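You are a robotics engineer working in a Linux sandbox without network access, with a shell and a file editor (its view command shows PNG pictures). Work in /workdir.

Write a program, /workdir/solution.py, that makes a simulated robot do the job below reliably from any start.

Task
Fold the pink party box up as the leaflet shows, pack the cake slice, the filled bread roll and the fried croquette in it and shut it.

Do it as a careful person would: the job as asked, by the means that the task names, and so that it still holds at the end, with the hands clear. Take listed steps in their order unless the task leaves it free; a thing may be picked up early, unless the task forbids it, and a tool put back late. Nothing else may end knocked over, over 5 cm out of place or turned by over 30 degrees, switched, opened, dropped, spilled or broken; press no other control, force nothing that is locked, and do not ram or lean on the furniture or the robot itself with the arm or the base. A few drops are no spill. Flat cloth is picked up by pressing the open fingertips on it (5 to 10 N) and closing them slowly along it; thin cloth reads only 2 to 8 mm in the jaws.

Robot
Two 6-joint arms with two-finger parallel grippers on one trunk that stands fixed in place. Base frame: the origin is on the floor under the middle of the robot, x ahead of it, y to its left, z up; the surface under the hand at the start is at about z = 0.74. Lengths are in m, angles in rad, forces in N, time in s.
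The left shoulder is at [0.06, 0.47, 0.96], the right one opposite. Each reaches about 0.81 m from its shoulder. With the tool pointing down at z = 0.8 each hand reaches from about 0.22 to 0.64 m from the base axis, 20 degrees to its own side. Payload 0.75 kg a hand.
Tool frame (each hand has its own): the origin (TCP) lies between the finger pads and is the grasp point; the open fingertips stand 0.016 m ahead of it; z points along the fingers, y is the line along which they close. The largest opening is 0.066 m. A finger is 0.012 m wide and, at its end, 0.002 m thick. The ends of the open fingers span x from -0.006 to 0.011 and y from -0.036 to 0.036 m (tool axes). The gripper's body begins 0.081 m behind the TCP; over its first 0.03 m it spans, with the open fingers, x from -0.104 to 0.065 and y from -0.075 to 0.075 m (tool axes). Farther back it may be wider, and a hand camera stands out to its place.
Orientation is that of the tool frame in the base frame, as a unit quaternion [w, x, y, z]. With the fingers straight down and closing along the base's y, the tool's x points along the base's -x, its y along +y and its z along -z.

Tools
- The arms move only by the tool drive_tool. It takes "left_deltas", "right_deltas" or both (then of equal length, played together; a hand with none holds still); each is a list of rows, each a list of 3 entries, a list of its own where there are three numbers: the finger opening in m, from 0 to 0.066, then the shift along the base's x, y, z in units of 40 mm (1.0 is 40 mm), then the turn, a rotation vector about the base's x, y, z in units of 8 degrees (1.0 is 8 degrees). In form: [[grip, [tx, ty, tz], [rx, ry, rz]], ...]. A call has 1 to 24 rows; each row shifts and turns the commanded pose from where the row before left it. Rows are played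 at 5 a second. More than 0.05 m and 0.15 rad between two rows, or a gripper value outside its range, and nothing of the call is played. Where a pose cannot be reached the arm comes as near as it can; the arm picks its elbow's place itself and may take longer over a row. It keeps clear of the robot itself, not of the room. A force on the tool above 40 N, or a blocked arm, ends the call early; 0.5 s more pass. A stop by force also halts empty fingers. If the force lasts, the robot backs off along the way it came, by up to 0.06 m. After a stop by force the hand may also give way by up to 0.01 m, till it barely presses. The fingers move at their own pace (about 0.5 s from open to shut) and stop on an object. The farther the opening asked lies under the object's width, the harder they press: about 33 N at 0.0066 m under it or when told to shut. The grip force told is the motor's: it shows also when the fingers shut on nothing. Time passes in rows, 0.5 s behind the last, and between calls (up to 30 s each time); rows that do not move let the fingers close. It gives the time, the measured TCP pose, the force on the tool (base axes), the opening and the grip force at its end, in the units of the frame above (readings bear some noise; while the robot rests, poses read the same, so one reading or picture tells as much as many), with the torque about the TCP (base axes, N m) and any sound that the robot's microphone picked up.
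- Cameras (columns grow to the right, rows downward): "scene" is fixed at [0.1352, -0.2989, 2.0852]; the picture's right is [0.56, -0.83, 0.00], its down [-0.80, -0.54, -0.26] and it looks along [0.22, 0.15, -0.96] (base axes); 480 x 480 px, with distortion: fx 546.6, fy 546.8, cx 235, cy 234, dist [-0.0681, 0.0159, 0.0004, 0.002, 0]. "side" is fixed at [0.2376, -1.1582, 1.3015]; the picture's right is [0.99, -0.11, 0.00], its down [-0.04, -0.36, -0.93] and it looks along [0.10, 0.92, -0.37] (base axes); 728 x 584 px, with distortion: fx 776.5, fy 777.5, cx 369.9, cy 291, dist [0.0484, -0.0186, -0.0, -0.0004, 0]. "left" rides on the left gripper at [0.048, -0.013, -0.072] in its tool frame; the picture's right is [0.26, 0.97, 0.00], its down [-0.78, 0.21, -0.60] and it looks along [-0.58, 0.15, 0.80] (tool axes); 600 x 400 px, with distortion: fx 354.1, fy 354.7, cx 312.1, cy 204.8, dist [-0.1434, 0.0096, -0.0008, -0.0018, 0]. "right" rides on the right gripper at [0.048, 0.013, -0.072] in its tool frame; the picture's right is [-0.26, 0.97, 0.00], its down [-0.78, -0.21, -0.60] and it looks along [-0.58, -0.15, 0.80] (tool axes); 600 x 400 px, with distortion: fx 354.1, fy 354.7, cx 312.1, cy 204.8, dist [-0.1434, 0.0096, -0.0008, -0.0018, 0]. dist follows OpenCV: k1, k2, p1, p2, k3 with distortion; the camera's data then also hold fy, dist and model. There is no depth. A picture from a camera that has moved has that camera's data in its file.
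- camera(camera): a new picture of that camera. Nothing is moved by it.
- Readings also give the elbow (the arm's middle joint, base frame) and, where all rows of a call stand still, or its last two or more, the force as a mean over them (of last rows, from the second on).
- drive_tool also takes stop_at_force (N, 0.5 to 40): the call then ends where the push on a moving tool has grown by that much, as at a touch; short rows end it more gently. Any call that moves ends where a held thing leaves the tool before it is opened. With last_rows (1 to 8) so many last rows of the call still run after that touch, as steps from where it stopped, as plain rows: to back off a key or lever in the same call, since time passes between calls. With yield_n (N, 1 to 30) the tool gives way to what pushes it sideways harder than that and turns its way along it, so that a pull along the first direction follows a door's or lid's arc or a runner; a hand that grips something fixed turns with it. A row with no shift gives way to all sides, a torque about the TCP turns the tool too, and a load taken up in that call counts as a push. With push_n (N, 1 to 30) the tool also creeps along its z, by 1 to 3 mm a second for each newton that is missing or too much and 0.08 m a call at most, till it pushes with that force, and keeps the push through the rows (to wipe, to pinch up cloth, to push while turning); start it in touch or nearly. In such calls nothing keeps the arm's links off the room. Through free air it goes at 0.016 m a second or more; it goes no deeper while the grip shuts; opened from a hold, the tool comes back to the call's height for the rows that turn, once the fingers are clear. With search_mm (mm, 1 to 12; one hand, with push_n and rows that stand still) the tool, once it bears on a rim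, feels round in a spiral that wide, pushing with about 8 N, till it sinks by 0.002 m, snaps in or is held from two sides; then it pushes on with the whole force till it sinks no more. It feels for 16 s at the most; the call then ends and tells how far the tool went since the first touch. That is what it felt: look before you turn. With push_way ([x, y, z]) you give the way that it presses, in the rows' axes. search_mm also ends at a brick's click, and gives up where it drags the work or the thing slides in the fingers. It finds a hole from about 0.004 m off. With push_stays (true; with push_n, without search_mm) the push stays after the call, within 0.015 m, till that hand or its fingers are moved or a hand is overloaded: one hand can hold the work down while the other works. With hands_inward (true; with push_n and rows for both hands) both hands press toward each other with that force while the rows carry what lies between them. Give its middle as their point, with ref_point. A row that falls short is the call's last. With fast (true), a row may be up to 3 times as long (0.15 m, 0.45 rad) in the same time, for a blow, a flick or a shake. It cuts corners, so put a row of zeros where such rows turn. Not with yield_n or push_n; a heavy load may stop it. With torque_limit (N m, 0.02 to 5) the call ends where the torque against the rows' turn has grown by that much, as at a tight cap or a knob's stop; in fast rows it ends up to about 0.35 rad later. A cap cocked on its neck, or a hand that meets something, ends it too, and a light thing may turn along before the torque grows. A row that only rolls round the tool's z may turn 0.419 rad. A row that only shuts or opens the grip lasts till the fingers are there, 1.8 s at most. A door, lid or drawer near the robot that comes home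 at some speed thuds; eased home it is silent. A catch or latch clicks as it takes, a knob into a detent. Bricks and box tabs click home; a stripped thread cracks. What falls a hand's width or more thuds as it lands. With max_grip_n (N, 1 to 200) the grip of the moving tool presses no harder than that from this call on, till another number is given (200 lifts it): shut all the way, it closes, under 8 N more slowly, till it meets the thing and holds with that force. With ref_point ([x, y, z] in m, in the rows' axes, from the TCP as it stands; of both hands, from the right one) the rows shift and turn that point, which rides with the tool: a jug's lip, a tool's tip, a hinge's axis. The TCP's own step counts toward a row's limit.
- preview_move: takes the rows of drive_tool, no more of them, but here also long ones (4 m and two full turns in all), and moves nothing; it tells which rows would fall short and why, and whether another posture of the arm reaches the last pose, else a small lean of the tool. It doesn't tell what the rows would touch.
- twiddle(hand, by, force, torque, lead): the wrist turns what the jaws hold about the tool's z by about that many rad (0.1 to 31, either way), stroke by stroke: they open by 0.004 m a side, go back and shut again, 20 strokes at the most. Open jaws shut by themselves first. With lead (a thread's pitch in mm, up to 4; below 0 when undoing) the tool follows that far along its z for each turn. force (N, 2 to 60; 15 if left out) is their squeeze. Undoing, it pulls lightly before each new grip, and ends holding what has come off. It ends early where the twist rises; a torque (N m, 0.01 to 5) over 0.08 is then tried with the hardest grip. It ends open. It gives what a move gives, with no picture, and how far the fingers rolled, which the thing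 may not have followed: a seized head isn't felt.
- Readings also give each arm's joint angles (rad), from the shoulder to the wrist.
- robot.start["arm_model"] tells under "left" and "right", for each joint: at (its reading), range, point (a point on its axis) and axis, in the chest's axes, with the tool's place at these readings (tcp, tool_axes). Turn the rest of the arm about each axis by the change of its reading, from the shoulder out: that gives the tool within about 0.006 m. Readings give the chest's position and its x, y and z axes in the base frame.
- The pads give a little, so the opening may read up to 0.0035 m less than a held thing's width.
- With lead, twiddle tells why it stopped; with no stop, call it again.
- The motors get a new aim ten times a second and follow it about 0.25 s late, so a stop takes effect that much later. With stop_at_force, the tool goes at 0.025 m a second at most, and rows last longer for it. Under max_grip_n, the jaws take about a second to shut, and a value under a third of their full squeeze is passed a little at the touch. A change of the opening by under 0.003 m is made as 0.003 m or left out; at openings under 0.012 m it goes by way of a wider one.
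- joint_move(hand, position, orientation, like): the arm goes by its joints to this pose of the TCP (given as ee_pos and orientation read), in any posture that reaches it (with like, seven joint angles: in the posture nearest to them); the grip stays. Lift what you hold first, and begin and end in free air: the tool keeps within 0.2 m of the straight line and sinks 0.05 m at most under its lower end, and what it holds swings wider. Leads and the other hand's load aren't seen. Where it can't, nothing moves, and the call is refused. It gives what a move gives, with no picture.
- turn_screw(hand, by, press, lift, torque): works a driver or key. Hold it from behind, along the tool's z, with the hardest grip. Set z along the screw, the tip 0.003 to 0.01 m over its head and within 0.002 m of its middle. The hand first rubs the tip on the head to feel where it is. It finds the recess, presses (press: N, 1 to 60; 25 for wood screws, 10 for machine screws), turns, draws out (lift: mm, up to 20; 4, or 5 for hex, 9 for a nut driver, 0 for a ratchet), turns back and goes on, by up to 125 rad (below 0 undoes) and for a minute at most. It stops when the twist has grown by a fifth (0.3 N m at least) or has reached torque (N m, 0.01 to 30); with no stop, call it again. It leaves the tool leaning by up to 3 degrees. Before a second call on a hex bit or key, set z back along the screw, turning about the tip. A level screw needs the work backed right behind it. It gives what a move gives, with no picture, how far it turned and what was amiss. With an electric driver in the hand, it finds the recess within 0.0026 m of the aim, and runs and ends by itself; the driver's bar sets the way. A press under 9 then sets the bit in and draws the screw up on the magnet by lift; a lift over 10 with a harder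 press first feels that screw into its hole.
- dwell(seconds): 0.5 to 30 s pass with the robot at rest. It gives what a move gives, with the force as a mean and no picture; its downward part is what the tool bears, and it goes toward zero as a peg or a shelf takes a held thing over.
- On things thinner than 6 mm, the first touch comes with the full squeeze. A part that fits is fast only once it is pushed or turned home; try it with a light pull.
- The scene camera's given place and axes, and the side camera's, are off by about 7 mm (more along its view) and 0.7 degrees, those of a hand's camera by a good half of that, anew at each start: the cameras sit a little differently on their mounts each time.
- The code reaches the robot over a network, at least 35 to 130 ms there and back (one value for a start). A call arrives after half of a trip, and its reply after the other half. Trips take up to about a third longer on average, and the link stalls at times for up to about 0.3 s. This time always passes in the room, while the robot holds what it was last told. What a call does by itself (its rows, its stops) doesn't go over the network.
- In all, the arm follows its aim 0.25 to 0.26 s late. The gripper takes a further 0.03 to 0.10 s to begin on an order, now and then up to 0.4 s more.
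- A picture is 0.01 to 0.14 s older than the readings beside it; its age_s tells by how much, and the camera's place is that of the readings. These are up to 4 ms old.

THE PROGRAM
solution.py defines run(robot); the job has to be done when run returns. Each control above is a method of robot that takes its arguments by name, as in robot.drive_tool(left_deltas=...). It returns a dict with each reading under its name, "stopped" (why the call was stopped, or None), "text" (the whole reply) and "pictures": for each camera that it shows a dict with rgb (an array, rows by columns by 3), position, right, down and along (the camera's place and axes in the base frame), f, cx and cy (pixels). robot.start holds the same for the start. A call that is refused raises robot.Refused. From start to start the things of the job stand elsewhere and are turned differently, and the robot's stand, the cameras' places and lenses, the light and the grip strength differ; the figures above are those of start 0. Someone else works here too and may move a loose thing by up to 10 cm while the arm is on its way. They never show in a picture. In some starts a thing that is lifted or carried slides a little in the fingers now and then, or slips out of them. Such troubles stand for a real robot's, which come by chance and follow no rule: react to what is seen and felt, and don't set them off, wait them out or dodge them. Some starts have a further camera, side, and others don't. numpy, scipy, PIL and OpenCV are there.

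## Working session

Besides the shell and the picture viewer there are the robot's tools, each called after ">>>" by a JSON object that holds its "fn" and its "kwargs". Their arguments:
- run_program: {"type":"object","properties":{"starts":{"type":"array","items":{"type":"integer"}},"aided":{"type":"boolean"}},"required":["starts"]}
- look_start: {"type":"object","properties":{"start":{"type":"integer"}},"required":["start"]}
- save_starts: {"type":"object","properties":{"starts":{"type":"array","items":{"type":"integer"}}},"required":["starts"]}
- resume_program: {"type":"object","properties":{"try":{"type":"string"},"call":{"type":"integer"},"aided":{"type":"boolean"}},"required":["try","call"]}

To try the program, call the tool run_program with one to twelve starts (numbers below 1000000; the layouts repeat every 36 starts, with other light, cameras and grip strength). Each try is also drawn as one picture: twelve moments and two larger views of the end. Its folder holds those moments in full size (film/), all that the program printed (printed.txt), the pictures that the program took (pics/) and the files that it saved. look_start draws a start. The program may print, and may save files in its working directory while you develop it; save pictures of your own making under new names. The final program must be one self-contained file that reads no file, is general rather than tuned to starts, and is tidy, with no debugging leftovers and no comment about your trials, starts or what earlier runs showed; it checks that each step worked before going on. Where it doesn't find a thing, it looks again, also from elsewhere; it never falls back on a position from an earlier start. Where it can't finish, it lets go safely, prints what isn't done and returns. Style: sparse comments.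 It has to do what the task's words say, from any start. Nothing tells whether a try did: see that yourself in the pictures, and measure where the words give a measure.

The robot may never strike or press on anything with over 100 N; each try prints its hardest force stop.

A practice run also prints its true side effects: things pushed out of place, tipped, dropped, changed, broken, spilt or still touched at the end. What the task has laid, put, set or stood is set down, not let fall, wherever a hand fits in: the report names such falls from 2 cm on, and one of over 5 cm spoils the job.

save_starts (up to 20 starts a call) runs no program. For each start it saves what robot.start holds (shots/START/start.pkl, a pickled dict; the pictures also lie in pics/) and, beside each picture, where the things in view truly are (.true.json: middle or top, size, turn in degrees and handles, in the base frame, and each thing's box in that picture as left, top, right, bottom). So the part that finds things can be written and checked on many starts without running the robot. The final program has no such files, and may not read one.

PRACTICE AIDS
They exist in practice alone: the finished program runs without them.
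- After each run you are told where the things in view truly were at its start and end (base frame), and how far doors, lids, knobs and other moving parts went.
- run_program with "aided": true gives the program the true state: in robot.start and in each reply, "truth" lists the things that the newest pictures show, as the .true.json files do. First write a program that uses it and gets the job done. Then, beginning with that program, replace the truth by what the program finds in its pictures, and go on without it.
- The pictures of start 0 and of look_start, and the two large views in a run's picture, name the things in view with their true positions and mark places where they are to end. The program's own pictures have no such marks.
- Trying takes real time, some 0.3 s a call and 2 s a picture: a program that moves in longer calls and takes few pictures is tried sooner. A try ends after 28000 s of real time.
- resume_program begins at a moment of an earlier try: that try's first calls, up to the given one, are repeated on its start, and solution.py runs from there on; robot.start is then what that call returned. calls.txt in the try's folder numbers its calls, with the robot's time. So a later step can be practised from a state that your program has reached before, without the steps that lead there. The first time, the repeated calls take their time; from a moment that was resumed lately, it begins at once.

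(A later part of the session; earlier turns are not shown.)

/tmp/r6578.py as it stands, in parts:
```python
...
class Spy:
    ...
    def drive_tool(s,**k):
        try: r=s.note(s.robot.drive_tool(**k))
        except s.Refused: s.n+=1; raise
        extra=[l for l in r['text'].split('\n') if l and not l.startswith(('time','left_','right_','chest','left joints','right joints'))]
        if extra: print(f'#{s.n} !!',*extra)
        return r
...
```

```bash
cd /workdir && grep -v "stops so far\|approach\|press \|confirm" runs/063_start4/printed.txt | cut -c1-180 | sed -n '/^cal/,/=== step 14/p' | grep -v " carry " 
```

```text
cal left mount [ 4.8 -0.5 -3.4]+-[0.7 0.9 1. ] dq [-0.1  0.2 -0.3  0.1  0.8  1.5] right mount [ 1.  -3.1 -7.1]+-[0.9 1.  1.5] dq [-0.7 -0.2  0.   2.2  0.6 -2.1]
#48 survey 211/0 at 394,162,-24 err [-1.9 -0.6 -0.8] |
table 182.0 -456.0 foods cake [ 323. -164.] err [-5.4  2.8] -1 t0 croq [ 491. -146.] err [-6.3 -0.3] 1 t0 brea [523. -37.] err [-4.7 -1.7] 38 t0
=== step 1 clear the table from call 50 cpu 4
grasp cake [ 325. -168.] err [-3.2 -1.1] -1 t0
carry [ 320. -280.] m=22 r:22(j7) c=0 z=[0. 0.] b=[0. 1.] 0
carried cake [ 323. -281.] err [-2.4  0.2] -1 t0 in box axes [ 113.1 -434.4]
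grasp croq [ 493. -146.] err [-3.9  0.3] 0 t0
carry [ 500. -280.] m=26 r:26(j7) c=0 z=[0. 0.] b=[0.7 0.7] 0
carried croq [ 496. -275.] err [-1.3  0.8] -1 t0 in box axes [ 269.3 -359.6]
grasp brea [528. -34.] err [0.3 0.5] 38 t0
carry [ 420. -340.] m=19 r:19(j7) c=3 z=[0.4 0.2] b=[-0.8 -0.5] 0
carried brea [ 394. -347.] err [-4.1  0.9] 54 t0 in box axes [ 205.1 -466.4]
=== step 2 fold up a side from call 82 cpu 8
goal [360. 135.  12.] m=19
drag [360. 135.  12.] m=16 l:16(j7) c=4 z=[ 0.2 -0.3] b=[ 0.9 -0.3] [105   0   3] r:24(j7) c=6 z=[0.3 0.2] b=[ 0.9 -0.3] [   0 -165    3]
  #90 drag l:e=[-1 -3  2] F=[ 2 -2 -4] g=0 r:e=[-3  6  4] F=[ 5  5 -4] g=0 | box=369,150,0
#95 inspect 474/0 at 366,149,-0 err [-2.5 -0.5 -0.1] |
plan [366. 149.  -0.] m=17 l:30(j7) c=3 z=[-0.2 -0.5] b=[ 0.2 -0.8] 0 r:17(j7) c=3 z=[0.2 0.5] b=[ 0.5 -0.8] 0
  #104 lift_edge l:e=[4 3 0] F=[14  0  9] g=66 |
  #105 lift_edge l:e=[-15  -8  -3] F=[ 6 -3 -2] g=66 | rs=13
  #106 lift_edge l:e=[0 3 1] F=[-8  2  3] g=66 |
  #109 fold_over l:e=[-2  0  3] F=[ 0  1 17] g=16 | rs=160 rbe=-76 rfe=-76
  #110 fold_over l:e=[ 1  4 -2] F=[-1  0 -3] g=66 | rs=93 rbe=-41 rfe=-41
#115 inspect 472/2 387/48 325/113 315/117 314/121 at 364,145,0 err [-1.9 -0.2 -0.8] | box=366,145,1
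  leaves rs=93(93)?0.79/0.68 rfe=-40(-41) rbe=-39(-41)
=== step 3 fold up a side from call 115 cpu 12
goal [438.  60.   2.] m=14
drag [438.  60.   2.] m=8 l:8(j7) c=3 z=[ 0.2 -0.3] b=[1. 0.] [  0 -30   3] r:17(j7) c=6 z=[0.2 0.3] b=[ 1. -0.] [   0 -165    3]
  #123 drag l:e=[ 0 -3  0] F=[ 2 -2 -5] g=0 r:e=[-2  1 -3] F=[ 0 -1 -4] g=0 | box=433,65,5
#127 inspect 562/5 at 431,65,5 err [-2.  -0.1 -0.1] |
  leaves rs=93(92)?0.74/0.66 rfe=-40(-41) rbe=-42(-41)
plan [431.  65.   5.] m=12 r:15(j7) c=2 z=[0.2 0.4] b=[ 0.3 -0.9] 0 l:12(things) c=7 z=[ 0.2 -0.5] b=[0.1 0.8] 0
  #136 lift_edge r:e=[ 2 -1  1] F=[-12  -5  -1] g=66 | box=436,65,6
  #137 lift_edge r:e=[12  0  8] F=[-6  0  0] g=66 | ls=54 box=437,66,6
  #138 lift_edge r:e=[-2  3 -1] F=[1 2 2] g=66 | ls=23
  #141 fold_over r:e=[7 1 4] F=[-7 -8 17] g=16 | ls=161 lbe=-78 lfe=-79 box=438,67,6
  #142 fold_over r:e=[-2  3  1] F=[ 1  1 -3] g=66 | ls=94 lbe=-44 lfe=-44
#147 inspect 667/5 599/68 578/50 474/102 470/101 at 430,71,6 err [-2.9 -0.4 -0.1] | box=433,71,6
  leaves ls=93(94) lfe=-40(-44) lbe=-44(-44) rs=93(92)?0.77/0.67 rfe=-40(-41) rbe=-44(-41)
=== step 4 fold in an ear from call 147 cpu 25
plan [430.  71.   6.] m=20 l:22(things) c=0 z=[ 0.1 -0.5] b=[ 0.1 -0.9] 0 r:20(j5) c=3 z=[0.  0.6] b=[-1.  -0.1] 0
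  #158 fold_ear l:e=[ 5 -4 -1] F=[-5  4  2] g=40 | rs=83 rbe=155
  #159 fold_ear l:e=[ 4  2 -2] F=[-1 -1 -4] g=40 | rbe=86
#164 inspect 663/2 616/68 at 425,68,6 err [-2.5 -0.3 -0.5] | box=428,68,6
  leaves ls=93(94) lfe=-44(-44) lbe=-44(-44) rs=82(83) rfe=-40(-41) rbe=86(86)
=== step 5 fold in an ear from call 164 cpu 27
plan [425.  68.   6.] m=10 l:10(j7) c=0 z=[ 0.  -0.5] b=[-0.1  0.9] 0 r:21(j7) c=5 z=[0.1 0.6] b=[0.6 0.7] 0
  #175 fold_ear l:e=[ -6 -10   4] F=[-4  4  2] g=40 | ls=83 lbe=164
  #176 fold_ear l:e=[5 1 0] F=[ 0  0 -5] g=40 | lbe=91
#181 inspect 633/10 593/44 at 423,63,5 err [-3.3 -0.5 -0.5] | box=426,64,6
  leaves ls=82(83) lfe=-42(-44) lbe=92(91) rs=82(83) rfe=-40(-41) rbe=86(86)
=== step 6 fold in an ear from call 181 cpu 29
goal [418.  60.  -8.] m=17
drag [418.  60.  -8.] m=10 l:10(j7) c=3 z=[ 0.3 -0.2] b=[1.  0.1] [ 0 90  3] r:21(j7) c=5 z=[0.2 0.3] b=[1.  0.1] [   0 -100    3]
  #188 drag l:e=[ 3 -1  2] F=[ 2 -2 -4] g=0 r:e=[6 2 3] F=[ 5  7 -4] g=0 | box=426,60,-3
#192 inspect 636/2 at 423,60,-3 err [-2.7  0.1 -0.2] |
  leaves ls=82(83) lfe=-44(-44) lbe=92(91) rs=82(83)?0.74/0.55 rfe=-41(-41) rbe=86(86)
plan [423.  60.  -3.] m=9 r:9(reach) c=0 z=[0.  0.5] b=[-0.  -0.9] 0 l:13(things) c=2 z=[ 0.  -0.4] b=[-1.  0.] 0
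  #203 fold_ear r:e=[5 0 6] F=[-8 -7  4] g=40 | rs=80 rfe=141
  #204 fold_ear r:e=[ 4 -3  0] F=[ 0 -1 -4] g=40 | rfe=78
  #205 fold_ear r:e=[0 3 2] F=[10  8 -4] g=40 | rs=92 box=428,59,-3
  #206 fold_ear r:e=[ 7 -6  1] F=[-1  1 -4] g=40 |
#211 inspect 581/6 548/46 at 424,63,-4 err [-2.4 -0.1 -0.6] | box=426,63,-3
  leaves ls=84(83) lfe=-44(-44) lbe=92(91) rs=92(92) rfe=81(78) rbe=88(86)
=== step 7 fold in an ear from call 211 cpu 39
plan [424.  63.  -4.] m=10 r:10(things) c=0 z=[0.  0.5] b=[-0.1 -0.9] 0 l:18(things) c=2 z=[-0.1 -0.4] b=[ 1.  -0.1] 0
  #221 fold_ear r:e=[-11   9   4] F=[-4 -7  3] g=40 | ls=76 lfe=154
  #222 fold_ear r:e=[4 1 4] F=[-1 -1 -4] g=40 | lfe=86
  #223 fold_ear r:e=[ 2 -2  3] F=[-7 -9  3] g=40 | ls=92
  #224 fold_ear r:e=[-1  2  3] F=[ 0 -1 -4] g=40 | box=427,63,-3
#229 inspect 658/0 603/42 at 422,66,-3 err [-1.9  0.1 -0.4] | box=424,66,-3
  leaves ls=93(92) lfe=86(86) lbe=90(91) rs=92(92) rfe=81(78) rbe=88(86)
=== step 8 raise the front from call 229 cpu 43
goal [418.  60.   2.] m=7
drag [418.  60.   2.] m=10 l:10(j7) c=3 z=[ 0.2 -0.2] b=[ 1. -0.] [ 0 90  3] r:21(things) c=5 z=[0.2 0.3] b=[ 1.  -0.1] [   0 -100    3]
  #236 drag l:e=[4 3 0] F=[ 0  0 -4] g=0 r:e=[-1  4  3] F=[ 3  3 -4] g=0 | box=424,59,1
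#240 inspect 625/2 at 422,59,1 err [-2.5 -0.1  0.4] |
  leaves ls=92(92) lfe=84(86) lbe=92(91) rs=92(92) rfe=80(78) rbe=88(86)
plan [422.  59.   1.] m=7 r:8(j7) c=3 z=[0.5 0.2] b=[-0.9  0.2] 0 l:7(things) c=6 z=[-0.2 -0.5] b=[0.1 0.8] 0
  #250 lift_edge r:e=[-2  3  2] F=[ -1 -13   1] g=66 | box=425,59,1
  #251 lift_edge r:e=[-20  26   8] F=[ 0 -2 -4] g=66 |
  #252 lift_edge r:e=[ 1 -1 -1] F=[1 1 2] g=66 |
  #253 raise_front r:e=[-10   8   0] F=[ -5 -10   1] g=66 |
  #254 raise_front r:e=[-2 -2 -2] F=[ 3  6 -2] g=66 |
#259 inspect 526/105 637/2 628/1 634/3 at 418,67,1 err [-2.6  0.4  0.3] fw~0(0) wt~0(-0) iw~1(-0) | box=421,67,1
  leaves ls=92(92) lfe=87(86) lbe=92(91) rs=92(91) rfe=80(78) rbe=84(82)
plan [418.  67.   1.] m=7 r:7(reach) c=3 z=[0.5 0.2] b=[-0.9  0.2] 0 l:8(things) c=6 z=[-0.2 -0.5] b=[0.1 0.8] 0
  #269 lift_edge r:e=[-3  3  1] F=[ -2 -11  -1] g=66 |
  #270 lift_edge r:e=[-20  27   7] F=[ 0  0 -4] g=66 | box=423,68,1
  #271 lift_edge r:e=[ 1 -1 -1] F=[1 1 2] g=66 |
  #272 raise_front r:e=[-11   8  -1] F=[ -5 -11   0] g=66 |
  #273 raise_front r:e=[ 0  1 -2] F=[ 4  8 -2] g=66 |
#278 inspect 532/98 639/3 636/2 640/2 at 417,75,1 err [-2.8 -0.2  0.1] fw~0(0) wt~0(-0) iw~0(-0) | box=420,75,1
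  leaves ls=92(92) lfe=86(86) lbe=92(91) rs=92(91) rfe=80(78) rbe=82(80)
goal [418.  60.   2.] m=8
drag [418.  60.   2.] m=8 l:8(j7) c=3 z=[ 0.3 -0.2] b=[1. 0.] [ 0 90  3] r:19(things) c=5 z=[0.2 0.3] b=[ 1. -0.] [   0 -100    3]
  #285 drag l:e=[5 3 0] F=[ 0  0 -4] g=0 r:e=[-1  6  0] F=[ 3  4 -4] g=0 | box=423,61,3
#289 inspect 646/1 at 420,61,3 err [-3.2  0.2  0.2] |
  leaves ls=93(92) lfe=84(86) lbe=92(91) rs=92(91) rfe=80(78) rbe=81(80)
plan [420.  61.   3.] m=7 r:7(j7) c=3 z=[0.5 0.2] b=[-0.9  0.1] 0 l:10(things) c=6 z=[-0.2 -0.5] b=[0.1 0.8] 0
  #298 lift_edge r:e=[-1  2  1] F=[  2 -10  -2] g=66 |
  #299 lift_edge r:e=[-11  19  12] F=[-1 -1 -4] g=66 | wt=10 iw=4
  #300 lift_edge r:e=[ 3 -1  1] F=[1 2 2] g=66 |
  #301 raise_front r:e=[-6  5  3] F=[ -4 -11   1] g=66 | fw=90 wt=26 iw=14 ls=90 lfe=90 rs=83 rfe=91
  #302 raise_front r:e=[ 4 -2  0] F=[ 4  6 -2] g=66 | fw=43 wt=14 iw=7 lfe=86 rfe=79 box=425,60,3
#307 inspect 617/15 595/19 554/78 554/77 at 419,65,3 err [-2.6 -0.4  0.2] fw~46(42) wt~9(14) iw~6(7) | box=422,65,3
  leaves ls=92(90) lfe=90(86) lbe=92(91) rs=82(83) rfe=81(79)?0.87/0.7 rbe=82(80)
=== step 9 lock the front wall from call 307 cpu 151
plan [419.  65.   3.] m=4 r:4(things) c=2 z=[0.3 0. ] b=[-0.9 -0.1] 0 l:9(things) c=8 z=[ 0.1 -0.5] b=[0.8 0.6] 0
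  #317 roll_front r:e=[ 4  5 13] F=[2 7 8] g=19 | fw=90 wt=96 iw=63 lfe=90 rs=90 rfe=90 box=423,66,4
  #318 roll_front r:e=[2 6 8] F=[5 9 0] g=32 | iw=57
  #319 roll_front r:e=[2 5 7] F=[4 7 0] g=21 | wt=94 iw=68
  #320 roll_front r:e=[2 5 8] F=[ -7 -11   8] g=20 |
  #321 roll_front r:e=[2 6 9] F=[ -8 -13   8] g=21 | wt=87 iw=75
  #322 roll_front r:e=[-4  5 -1] F=[ 6 12 -4] g=31 | wt=92 iw=69
  #323 roll_front r:e=[-3  6  1] F=[ 4 11 -4] g=31 |
  #324 roll_front r:e=[-3  4  1] F=[3 7 1] g=18 | wt=81 iw=86
  #325 roll_front r:e=[-2  0  1] F=[-10 -16   8] g=8 | wt=71 iw=110 box=424,67,4
  #326 roll_front r:e=[-1  0  1] F=[ -9 -17   8] g=9 | wt=79 iw=101 box=425,67,4
  #327 roll_front r:e=[ 2 -1 -2] F=[ 7 10 -5] g=30 |
  #328 roll_front r:e=[ 3 -1 -1] F=[ 5  9 -4] g=33 |
#329 !! heard: click, click
  #329 roll_front r:e=[2 0 0] F=[ 7 10  0] g=10 | box=425,66,4
  #330 roll_front r:e=[ 1 -1 -1] F=[ -6 -14   3] g=8 | wt=81 box=424,66,4
  #331 roll_front r:e=[ 2 -1  1] F=[ -8 -16   4] g=9 | iw=98 box=424,66,4 t1
  #332 roll_front r:e=[ 3 -1 -1] F=[ 6 11 -4] g=30 | box=424,66,4
  #333 roll_front r:e=[-3  3  0] F=[-4 -8  1] g=0 |
  #334 roll_front r:e=[-6 -1  1] F=[-13 -15  29] g=0 | wt=85 iw=94
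  #335 roll_front r:e=[ 6 -1  3] F=[ 3  6 -3] g=0 |
#340 inspect 723/3 749/1 751/2 569/111 at 417,70,4 err [-3.  -0.6 -0. ] fw~88(90) wt~58(85) iw~59(94) | box=420,71,4
  leaves ls=90(90) lfe=87(90) lbe=92(91) rs=90(90) rfe=92(90) rbe=84(84)
=== step 10 fold a wing of the lid from call 340 cpu 154
goal [ 408. -125.    2.] m=14
drag [ 408. -125.    2.] m=-2 l:9(j7) c=3 z=[ 0.2 -0.3] b=[1. 0.] [ 0 90  3]
  #347 drag l:e=[7 1 6] F=[ 5 -6 -5] g=0 | box=426,-101,10
#351 inspect 737/3 at 423,-101,9 err [-3.1 -0.4 -0.6] wt~57(85) iw~60(94) |
  leaves ls=90(90) lfe=84(90)?0.6/0.54 lbe=92(91) rs=88(90) rfe=92(90)?0.68/0.52 rbe=84(84)
plan [ 423. -101.    9.] m=19 l:29(j7) c=3 z=[-0.1 -0.6] b=[ 0.3 -0.8] 0 r:23(j7) c=2 z=[0.2 0.3] b=[-0.3  0.9] 0
  #360 lift_edge l:e=[2 2 0] F=[11  2  9] g=66 |
  #361 lift_edge l:e=[-10  -7  -3] F=[ 6 -2 -3] g=66 | rlw=13
  #362 lift_edge l:e=[ 2  1 -1] F=[-8  4  3] g=66 |
  #364 fold_over l:e=[-9 -2 -6] F=[ 2  2 13] g=15 | rlw=172
  #365 fold_over l:e=[2 2 1] F=[ 0  0 -3] g=66 | rlw=101
#370 inspect 756/4 687/50 686/47 684/40 at 423,-105,10 err [-3.7 -0.  -0.1] wt~56(85) iw~59(94) | box=427,-105,10
  leaves ls=90(90) lfe=84(90)?0.65/0.51 lbe=93(91) rs=90(90) rlw=102(101) rfe=90(90)?0.68/0.53 rbe=84(84)
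=== step 11 fold a wing of the lid from call 370 cpu 157
plan [ 423. -105.   10.] m=12 r:12(platform) c=5 z=[0.  0.5] b=[-0.3  0.8] 0 l:17(things) c=10 z=[-0.1 -0.5] b=[ 0.7 -0.6] 0
  #379 lift_edge r:e=[ 1 -1  1] F=[-13  -8  -1] g=66 | box=428,-105,10
  #380 lift_edge r:e=[ 44 -16   9] F=[ 0 -2 -4] g=66 | llw=18
  #381 lift_edge r:e=[ 0 -1  0] F=[0 1 2] g=66 |
  #383 fold_over r:e=[ 8 -6 -7] F=[-5 -6  8] g=17 | llw=172
  #384 fold_over r:e=[-2  0  3] F=[ 5  8 -2] g=66 | llw=101
#389 inspect 819/1 781/11 713/53 712/53 at 423,-101,11 err [-2.9 -0.4 -0.5] wt~55(85) iw~58(94) | box=426,-101,11
  leaves ls=90(90) llw=100(101) lfe=84(90)?0.65/0.49 lbe=93(91) rs=92(90) rlw=102(101)?0.87/0.69 rfe=81(90)?0.69/0.63 rbe=82(84)
=== step 12 fold the flap of the lid from call 389 cpu 161
plan [ 423. -101.   11.] m=17 l:26(things) c=3 z=[-0.5 -0.3] b=[ 0.9 -0. ] 0 r:23(j7) c=5 z=[0.2 0.3] b=[ 0.3 -0.9] 0
  #398 lift_edge l:e=[0 1 0] F=[-6 14 -1] g=66 |
  #399 lift_edge l:e=[ 1 -3  4] F=[-2 10  2] g=66 | lf=47
  #400 lift_edge l:e=[ 0 -2 -1] F=[2 0 3] g=66 | lf=20
  #402 fold_over l:e=[-5 -6  0] F=[-8  7  2] g=39 | lf=122
  #403 fold_over l:e=[ 0  1 -3] F=[ 7 -6 -3] g=66 | lf=70
#408 inspect 786/10 765/15 749/39 749/52 at 421,-105,11 err [-2.7 -1.1 -0.2] wt~54(85) iw~57(94) | box=424,-104,11
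  leaves lf=72(70)?0.61/0.52 ls=90(90) llw=102(101) lfe=87(90)?0.69/0.53 lbe=90(91) rs=90(90) rlw=102(101)?0.8/0.65 rfe=92(90)?0.7/0.54 rbe=82(84)
=== step 13 pack the cake slice from call 408 cpu 168
goal [385.  10.   0.] m=22
drag [385.  10.   0.] m=0 l:12(j7) c=3 z=[ 0.2 -0.2] b=[1.  0.1] [ 0 90  3]
  #414 drag l:e=[-1 -5  0] F=[ 2 -1 -4] g=0 | box=403,-5,5
#418 inspect 752/5 at 400,-6,5 err [-2.5 -1.1 -0.1] wt~53(85) iw~56(94) |
  leaves lf=63(70)?0.53/0.37 ls=92(90) llw=92(101) lfe=87(90)?0.64/0.42 lbe=90(91) rs=90(90) rlw=102(101)?0.9/0.79 rfe=94(90)?0.7/0.55 rbe=82(84)
plan [400.  -6.   5.] m=10 l:10(reach) c=0 z=[0. 0.] b=[-0.1  1. ] 0 r:30(j7) c=0 z=[-0.1  0.6] b=[1.  0.1] 0
grasp cake [ 324. -281.] err [-0.5 -0.1] -1 t0
carry [436. -15.] m=3 r:3(things) c=4 z=[0. 0.] b=[-1. -0.] 0
carried cake [439. -27.] err [-2.7  0.7] 0 t0 in box axes [ 36.4 -21.4]
=== step 14 pack the bread roll from call 430 cpu 170
```

```bash
cd /workdir && cat runs/*/printed.txt | grep -a "!!\|trying again\|stopped\|reach" | grep -v "^plan\|^drag\|^carry" | sed 's/[0-9.]\+/N/g' | cut -c1-260 | sort | uniq -c | sort -rn | head -24; sed -n '/=== step 13/,/=== step 14/p' runs/063_start4/printed.txt | tail -14 | cut -c1-200; sed -n '/grasp brea/,/carried brea/p' runs/063_start4/printed.txt | head -10
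```

```text
    138 #N !! stops so far: N, the hardest at N N
     48 #N !! stops so far: N
      9 trying again: the bread roll is not held well
      4 trying again: the bread roll keeps moving
      3 #N !! heard: click, click
      2 trying again: stopped in row N (left hand): the arm was blocked (hand on something outside); the commanded pose is now the measured one
      2 #N !! stops so far: N, the hardest at N N stopped in row N (right hand): the force on the tool passed its limit at N N (the readings are from after the stop); the commanded pose is now the measured one
      2 #N !! stops so far: N stopped in row N (left hand): the arm was blocked (hand on something outside); the commanded pose is now the measured one
      1 {'stopped': None, 'text': 'time: N\nleft_ee_pos: [N, N, N]\nleft_orientation: [N, N, N, N]\nleft_wrist_force: [N, -N, -N]\nleft_mean force: [N, -N, -N]\nleft_moment: [N, N, N]\nleft_grip_width: N\nleft_grip_force: N\nleft_joint angles: [N, N, N, N, -N, N, N]\n
      1 {'stopped': None, 'text': 'every row is in reach', 'every row is in reach': '', 'truth': [{'name': 'pink party box', 'centre': [N, N, N], 'size': [N, N, N], 'yaw': N, 'tilt': N, 'foot_top_z': [N, N]}, {'name': 'cake slice', 'centre': [N, -N, N], 'size': [N, N,
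      1 trying again: the box has moved
      1 trying again: stopped in row N (right hand): the force on the tool passed its limit at N N (the readings are from after the stop); the commanded pose is now the measured one
      1 stopped in sqN
      1 stopped in press
      1 stopped in [N, N, -N]
      1 left hand out of reach, approached as far as the arm can: row N (row N: the arm is stretched; short by N m and N rad)
      1 dict_keys(['stopped', 'text', 'time', 'left_ee_pos', 'left_orientation', 'left_wrist_force', 'left_moment', 'left_grip_width', 'left_grip_force', 'left_joint angles', 'left_elbow', 'right_ee_pos', 'right_orientation', 'right_wrist_force', 'right_moment', 'righ
      1 dict_keys(['stopped', 'text', 'taken', 'truth', 'pictures'])
      1 ['stopped', 'text', 'time', 'left_ee_pos', 'left_orientation', 'left_wrist_force', 'left_moment', 'left_grip_width', 'left_grip_force', 'left_joint angles', 'left_elbow', 'right_ee_pos', 'right_orientation', 'right_wrist_force', 'right_moment', 'right_grip_wid
      1 #N !! stops so far: N, the hardest at N N stopped in row N (left hand): the force on the tool passed its limit at N N (the readings are from after the stop); the commanded pose is now the measured one
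      1 #N !! stopped in row N (right hand): the held thing left the tool; the commanded pose is now the measured one
      1 #N !! right hand out of reach, approached as far as the arm can: row N (row N: the arm would meet the robot's body; short by N m and N rad)
      1 #N !! right hand out of reach, approached as far as the arm can: row N (row N: the arm would meet the other arm; short by N m and N rad) stops so far: N, the hardest at N N
      1 #N !! left hand out of reach, approached as far as the arm can: row N (row N: the arm would meet the other arm; short by N m and N rad) stops so far: N, the hardest at N N
  leaves lf=63(70)?0.53/0.37 ls=92(90) llw=92(101) lfe=87(90)?0.64/0.42 lbe=90(91) rs=90(90) rlw=102(101)?0.9/0.79 rfe=94(90)?0.7/0.55 rbe=82(84)
plan [400.  -6.   5.] m=10 l:10(reach) c=0 z=[0. 0.] b=[-0.1  1. ] 0 r:30(j7) c=0 z=[-0.1  0.6] b=[1.  0.1] 0
grasp cake [ 324. -281.] err [-0.5 -0.1] -1 t0
carry [436. -15.] m=3 r:3(things) c=4 z=[0. 0.] b=[-1. -0.] 0
  #422 carry r:e=[2 2 0] F=[1 0 2] g=63 |
  #423 carry r:e=[-1  1  0] F=[1 2 3] g=63 |
  #424 carry r:e=[-2 -1 -1] F=[0 1 2] g=36 |
  #425 carry r:e=[-1  1  3] F=[ -9 -12   0] g=36 |
#426 confirm 224/5 at 401,-9,5 err [-1.9 -4.2  0.1] wt~53(85) iw~56(94) |
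  #427 carry r:e=[ 2 -6 -4] F=[-6 -9  3] g=36 | box=405,-12,4
  #428 carry r:e=[ 3 -6 -4] F=[2 1 1] g=49 | box=406,-18,4
  #429 carry r:e=[ 5 -4  1] F=[ -9 -11   0] g=66 | box=405,-19,4
carried cake [439. -27.] err [-2.7  0.7] 0 t0 in box axes [ 36.4 -21.4]
=== step 14 pack the bread roll from call 430 cpu 170
grasp brea [528. -34.] err [0.3 0.5] 38 t0
carry [ 420. -340.] m=19 r:19(j7) c=3 z=[0.4 0.2] b=[-0.8 -0.5] 0
  #74 carry r:e=[ 5 -1  6] F=[-7 -7  2] g=66 |
  #75 carry r:e=[2 1 0] F=[-8 -8  2] g=66 |
  #76 carry r:e=[4 2 0] F=[-6 -7  3] g=44 |
  #78 carry r:e=[ 5  2 -7] F=[ 8  3 -4] g=44 |
  #79 carry r:e=[-2  0  3] F=[-5  0  5] g=44 |
  #80 carry r:e=[-1  0  2] F=[-3  0  3] g=58 |
  #81 carry r:e=[-3  3 -1] F=[ 9  2 -2] g=66 |
carried brea [ 394. -347.] err [-4.1  0.9] 54 t0 in box axes [ 205.1 -466.4]
```

```bash
cd /workdir && cat > solution.py <<'EOF'
import numpy as np
def run(robot):
    def d(rows, **k):
        r = robot.drive_tool(right_deltas=rows, **k)
        print(np.round(np.array(r['right_ee_pos'])*1000), [l for l in r['text'].split('\n') if 'reach' in l or 'stop' in l]); return r
    z=[0,0,0]
    d([[0.066,[0,0,-1],z]]*3)
    d([[0.066,[1,0,0],z]]*10)
    d([[0.066,z,z]]*2)
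    d([[0.066,[-1,0,0],z]]*10)
    d([[0.066,[1,0,0],z]]*10+[[0.066,[-1,0,0],z]]*10)
    d([[0.066,[0,0,-0.5],z]]*12, stop_at_force=12)
    d([[0.066,z,z]]*3)
    d([[0.066,[0,0,1],z]]*2)
    d([[0.066,z,z]]*3)
EOF
```

```text
(no output)
```

>>> {"fn": "run_program", "kwargs": {"starts": [0], "aided": true}}

```text
start 0: the program ran to its end; ended at 21 s after 9 calls; force stops 0; side effects: none; picture: runs/064_start0/film.png
truly, at the start (base frame, m): pink party box middle [0.442, 0.023, 0.741], turned 6.0 degrees; cake slice middle [0.299, -0.232, 0.754], turned -64.0 degrees; pink party box inside top [0.442, 0.025, 0.743], turned 6.0 degrees; filled bread roll middle [0.508, -0.228, 0.754], turned -114.0 degrees; fried croquette middle [0.609, -0.286, 0.75], turned 136.0 degrees; pink party box left side middle [0.332, 0.012, 0.741], turned to -0.0 degrees (shut 90.0, open 0.0); pink party box inner wall middle [0.459, -0.136, 0.741], turned to -0.0 degrees (shut 90.0, open 0.0); pink party box left front ear middle [0.342, -0.08, 0.741], turned to -0.0 degrees (shut 90.0, open 0.0); pink party box left back ear middle [0.322, 0.104, 0.741], turned to 0.0 degrees (shut 90.0, open 0.0); pink party box wall top middle [0.455, -0.104, 0.741], turned to -0.0 degrees (shut 90.0, open 0.0); pink party box front wall middle [0.452, -0.072, 0.741], turned to -0.0 degrees (shut 90.0, open 0.0); pink party box back wall middle [0.432, 0.119, 0.741], turned to -0.0 degrees (shut 90.0, open 0.0); pink party box left lid wing middle [0.324, 0.201, 0.741], turned to 0.0 degrees (shut 90.0, open 0.0); pink party box lid middle [0.422, 0.209, 0.741], turned to -0.0 degrees (shut 90.0, open 0.0); pink party box right side middle [0.552, 0.035, 0.741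], turned to -0.0 degrees (shut 90.0, open 0.0); pink party box right front ear middle [0.562, -0.057, 0.741], turned to -0.0 degrees (shut 90.0, open 0.0)
truly, at the end (base frame, m): pink party box middle [0.442, 0.023, 0.741], turned 6.0 degrees; cake slice middle [0.299, -0.232, 0.754], turned -64.0 degrees; pink party box inside top [0.442, 0.025, 0.743], turned 6.0 degrees; filled bread roll middle [0.508, -0.228, 0.754], turned -114.0 degrees; fried croquette middle [0.609, -0.286, 0.75], turned 136.0 degrees; pink party box left front ear middle [0.342, -0.08, 0.741], turned to -0.0 degrees (shut 90.0, open 0.0); pink party box inner wall middle [0.459, -0.136, 0.741], turned to -0.0 degrees (shut 90.0, open 0.0); pink party box wall top middle [0.455, -0.104, 0.741], turned to -0.0 degrees (shut 90.0, open 0.0); pink party box left side middle [0.332, 0.012, 0.741], turned to -0.0 degrees (shut 90.0, open 0.0); pink party box left back ear middle [0.322, 0.104, 0.741], turned to 0.0 degrees (shut 90.0, open 0.0); pink party box front wall middle [0.452, -0.072, 0.741], turned to -0.0 degrees (shut 90.0, open 0.0); pink party box back wall middle [0.432, 0.119, 0.741], turned to -0.0 degrees (shut 90.0, open 0.0); pink party box left lid wing middle [0.324, 0.201, 0.741], turned to 0.0 degrees (shut 90.0, open 0.0); pink party box lid middle [0.422, 0.209, 0.741], turned to -0.0 degrees (shut 90.0, open 0.0); pink party box right side middle [0.552, 0.035, 0.741], turned to -0.0 degrees (shut 90.0, open 0.0); pink party box right back ear middle [0.542, 0.127, 0.741], turned to 0.0 degrees (shut 90.0, open 0.0)
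truly, parts that move: pink party box left side turns from 90 (shut) to 0 (open) degrees: -0 at the start, -0 to -0 on the way, -0 at the end; pink party box inner wall turns from 90 (shut) to 0 (open) degrees: -0 at the start, -0 to -0 on the way, -0 at the end; pink party box left front ear turns from 90 (shut) to 0 (open) degrees: -0 at the start, -0 to -0 on the way, -0 at the end; pink party box left back ear turns from 90 (shut) to 0 (open) degrees: 0 at the start, 0 to 0 on the way, 0 at the end; pink party box wall top turns from 90 (shut) to 0 (open) degrees: -0 at the start, -0 to -0 on the way, -0 at the end; pink party box front wall turns from 90 (shut) to 0 (open) degrees: -0 at the start, -0 to -0 on the way, -0 at the end; pink party box back wall turns from 90 (shut) to 0 (open) degrees: -0 at the start, -0 to -0 on the way, -0 at the end; pink party box left lid wing turns from 90 (shut) to 0 (open) degrees: 0 at the start, 0 to 0 on the way, 0 at the end
[ 343. -318.  871.] []
[ 631. -317.  860.] ['right hand out of reach, approached as far as the arm can: row 8 (row 8: joint 2 at its end (1 is at the shoulder); short by 0.028 m and 0.0 rad)']
[ 631. -317.  860.] []
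[ 237. -317.  868.] []
[ 236. -316.  868.] []
[ 235. -317.  761.] ["right hand out of reach, approached as far as the arm can: row 6 (row 6: the arm would meet the robot's body; short by 0.01 m and 0.0 rad)"]
[ 235. -318.  761.] []
[ 231. -320.  834.] []
[ 230. -320.  836.] []
```

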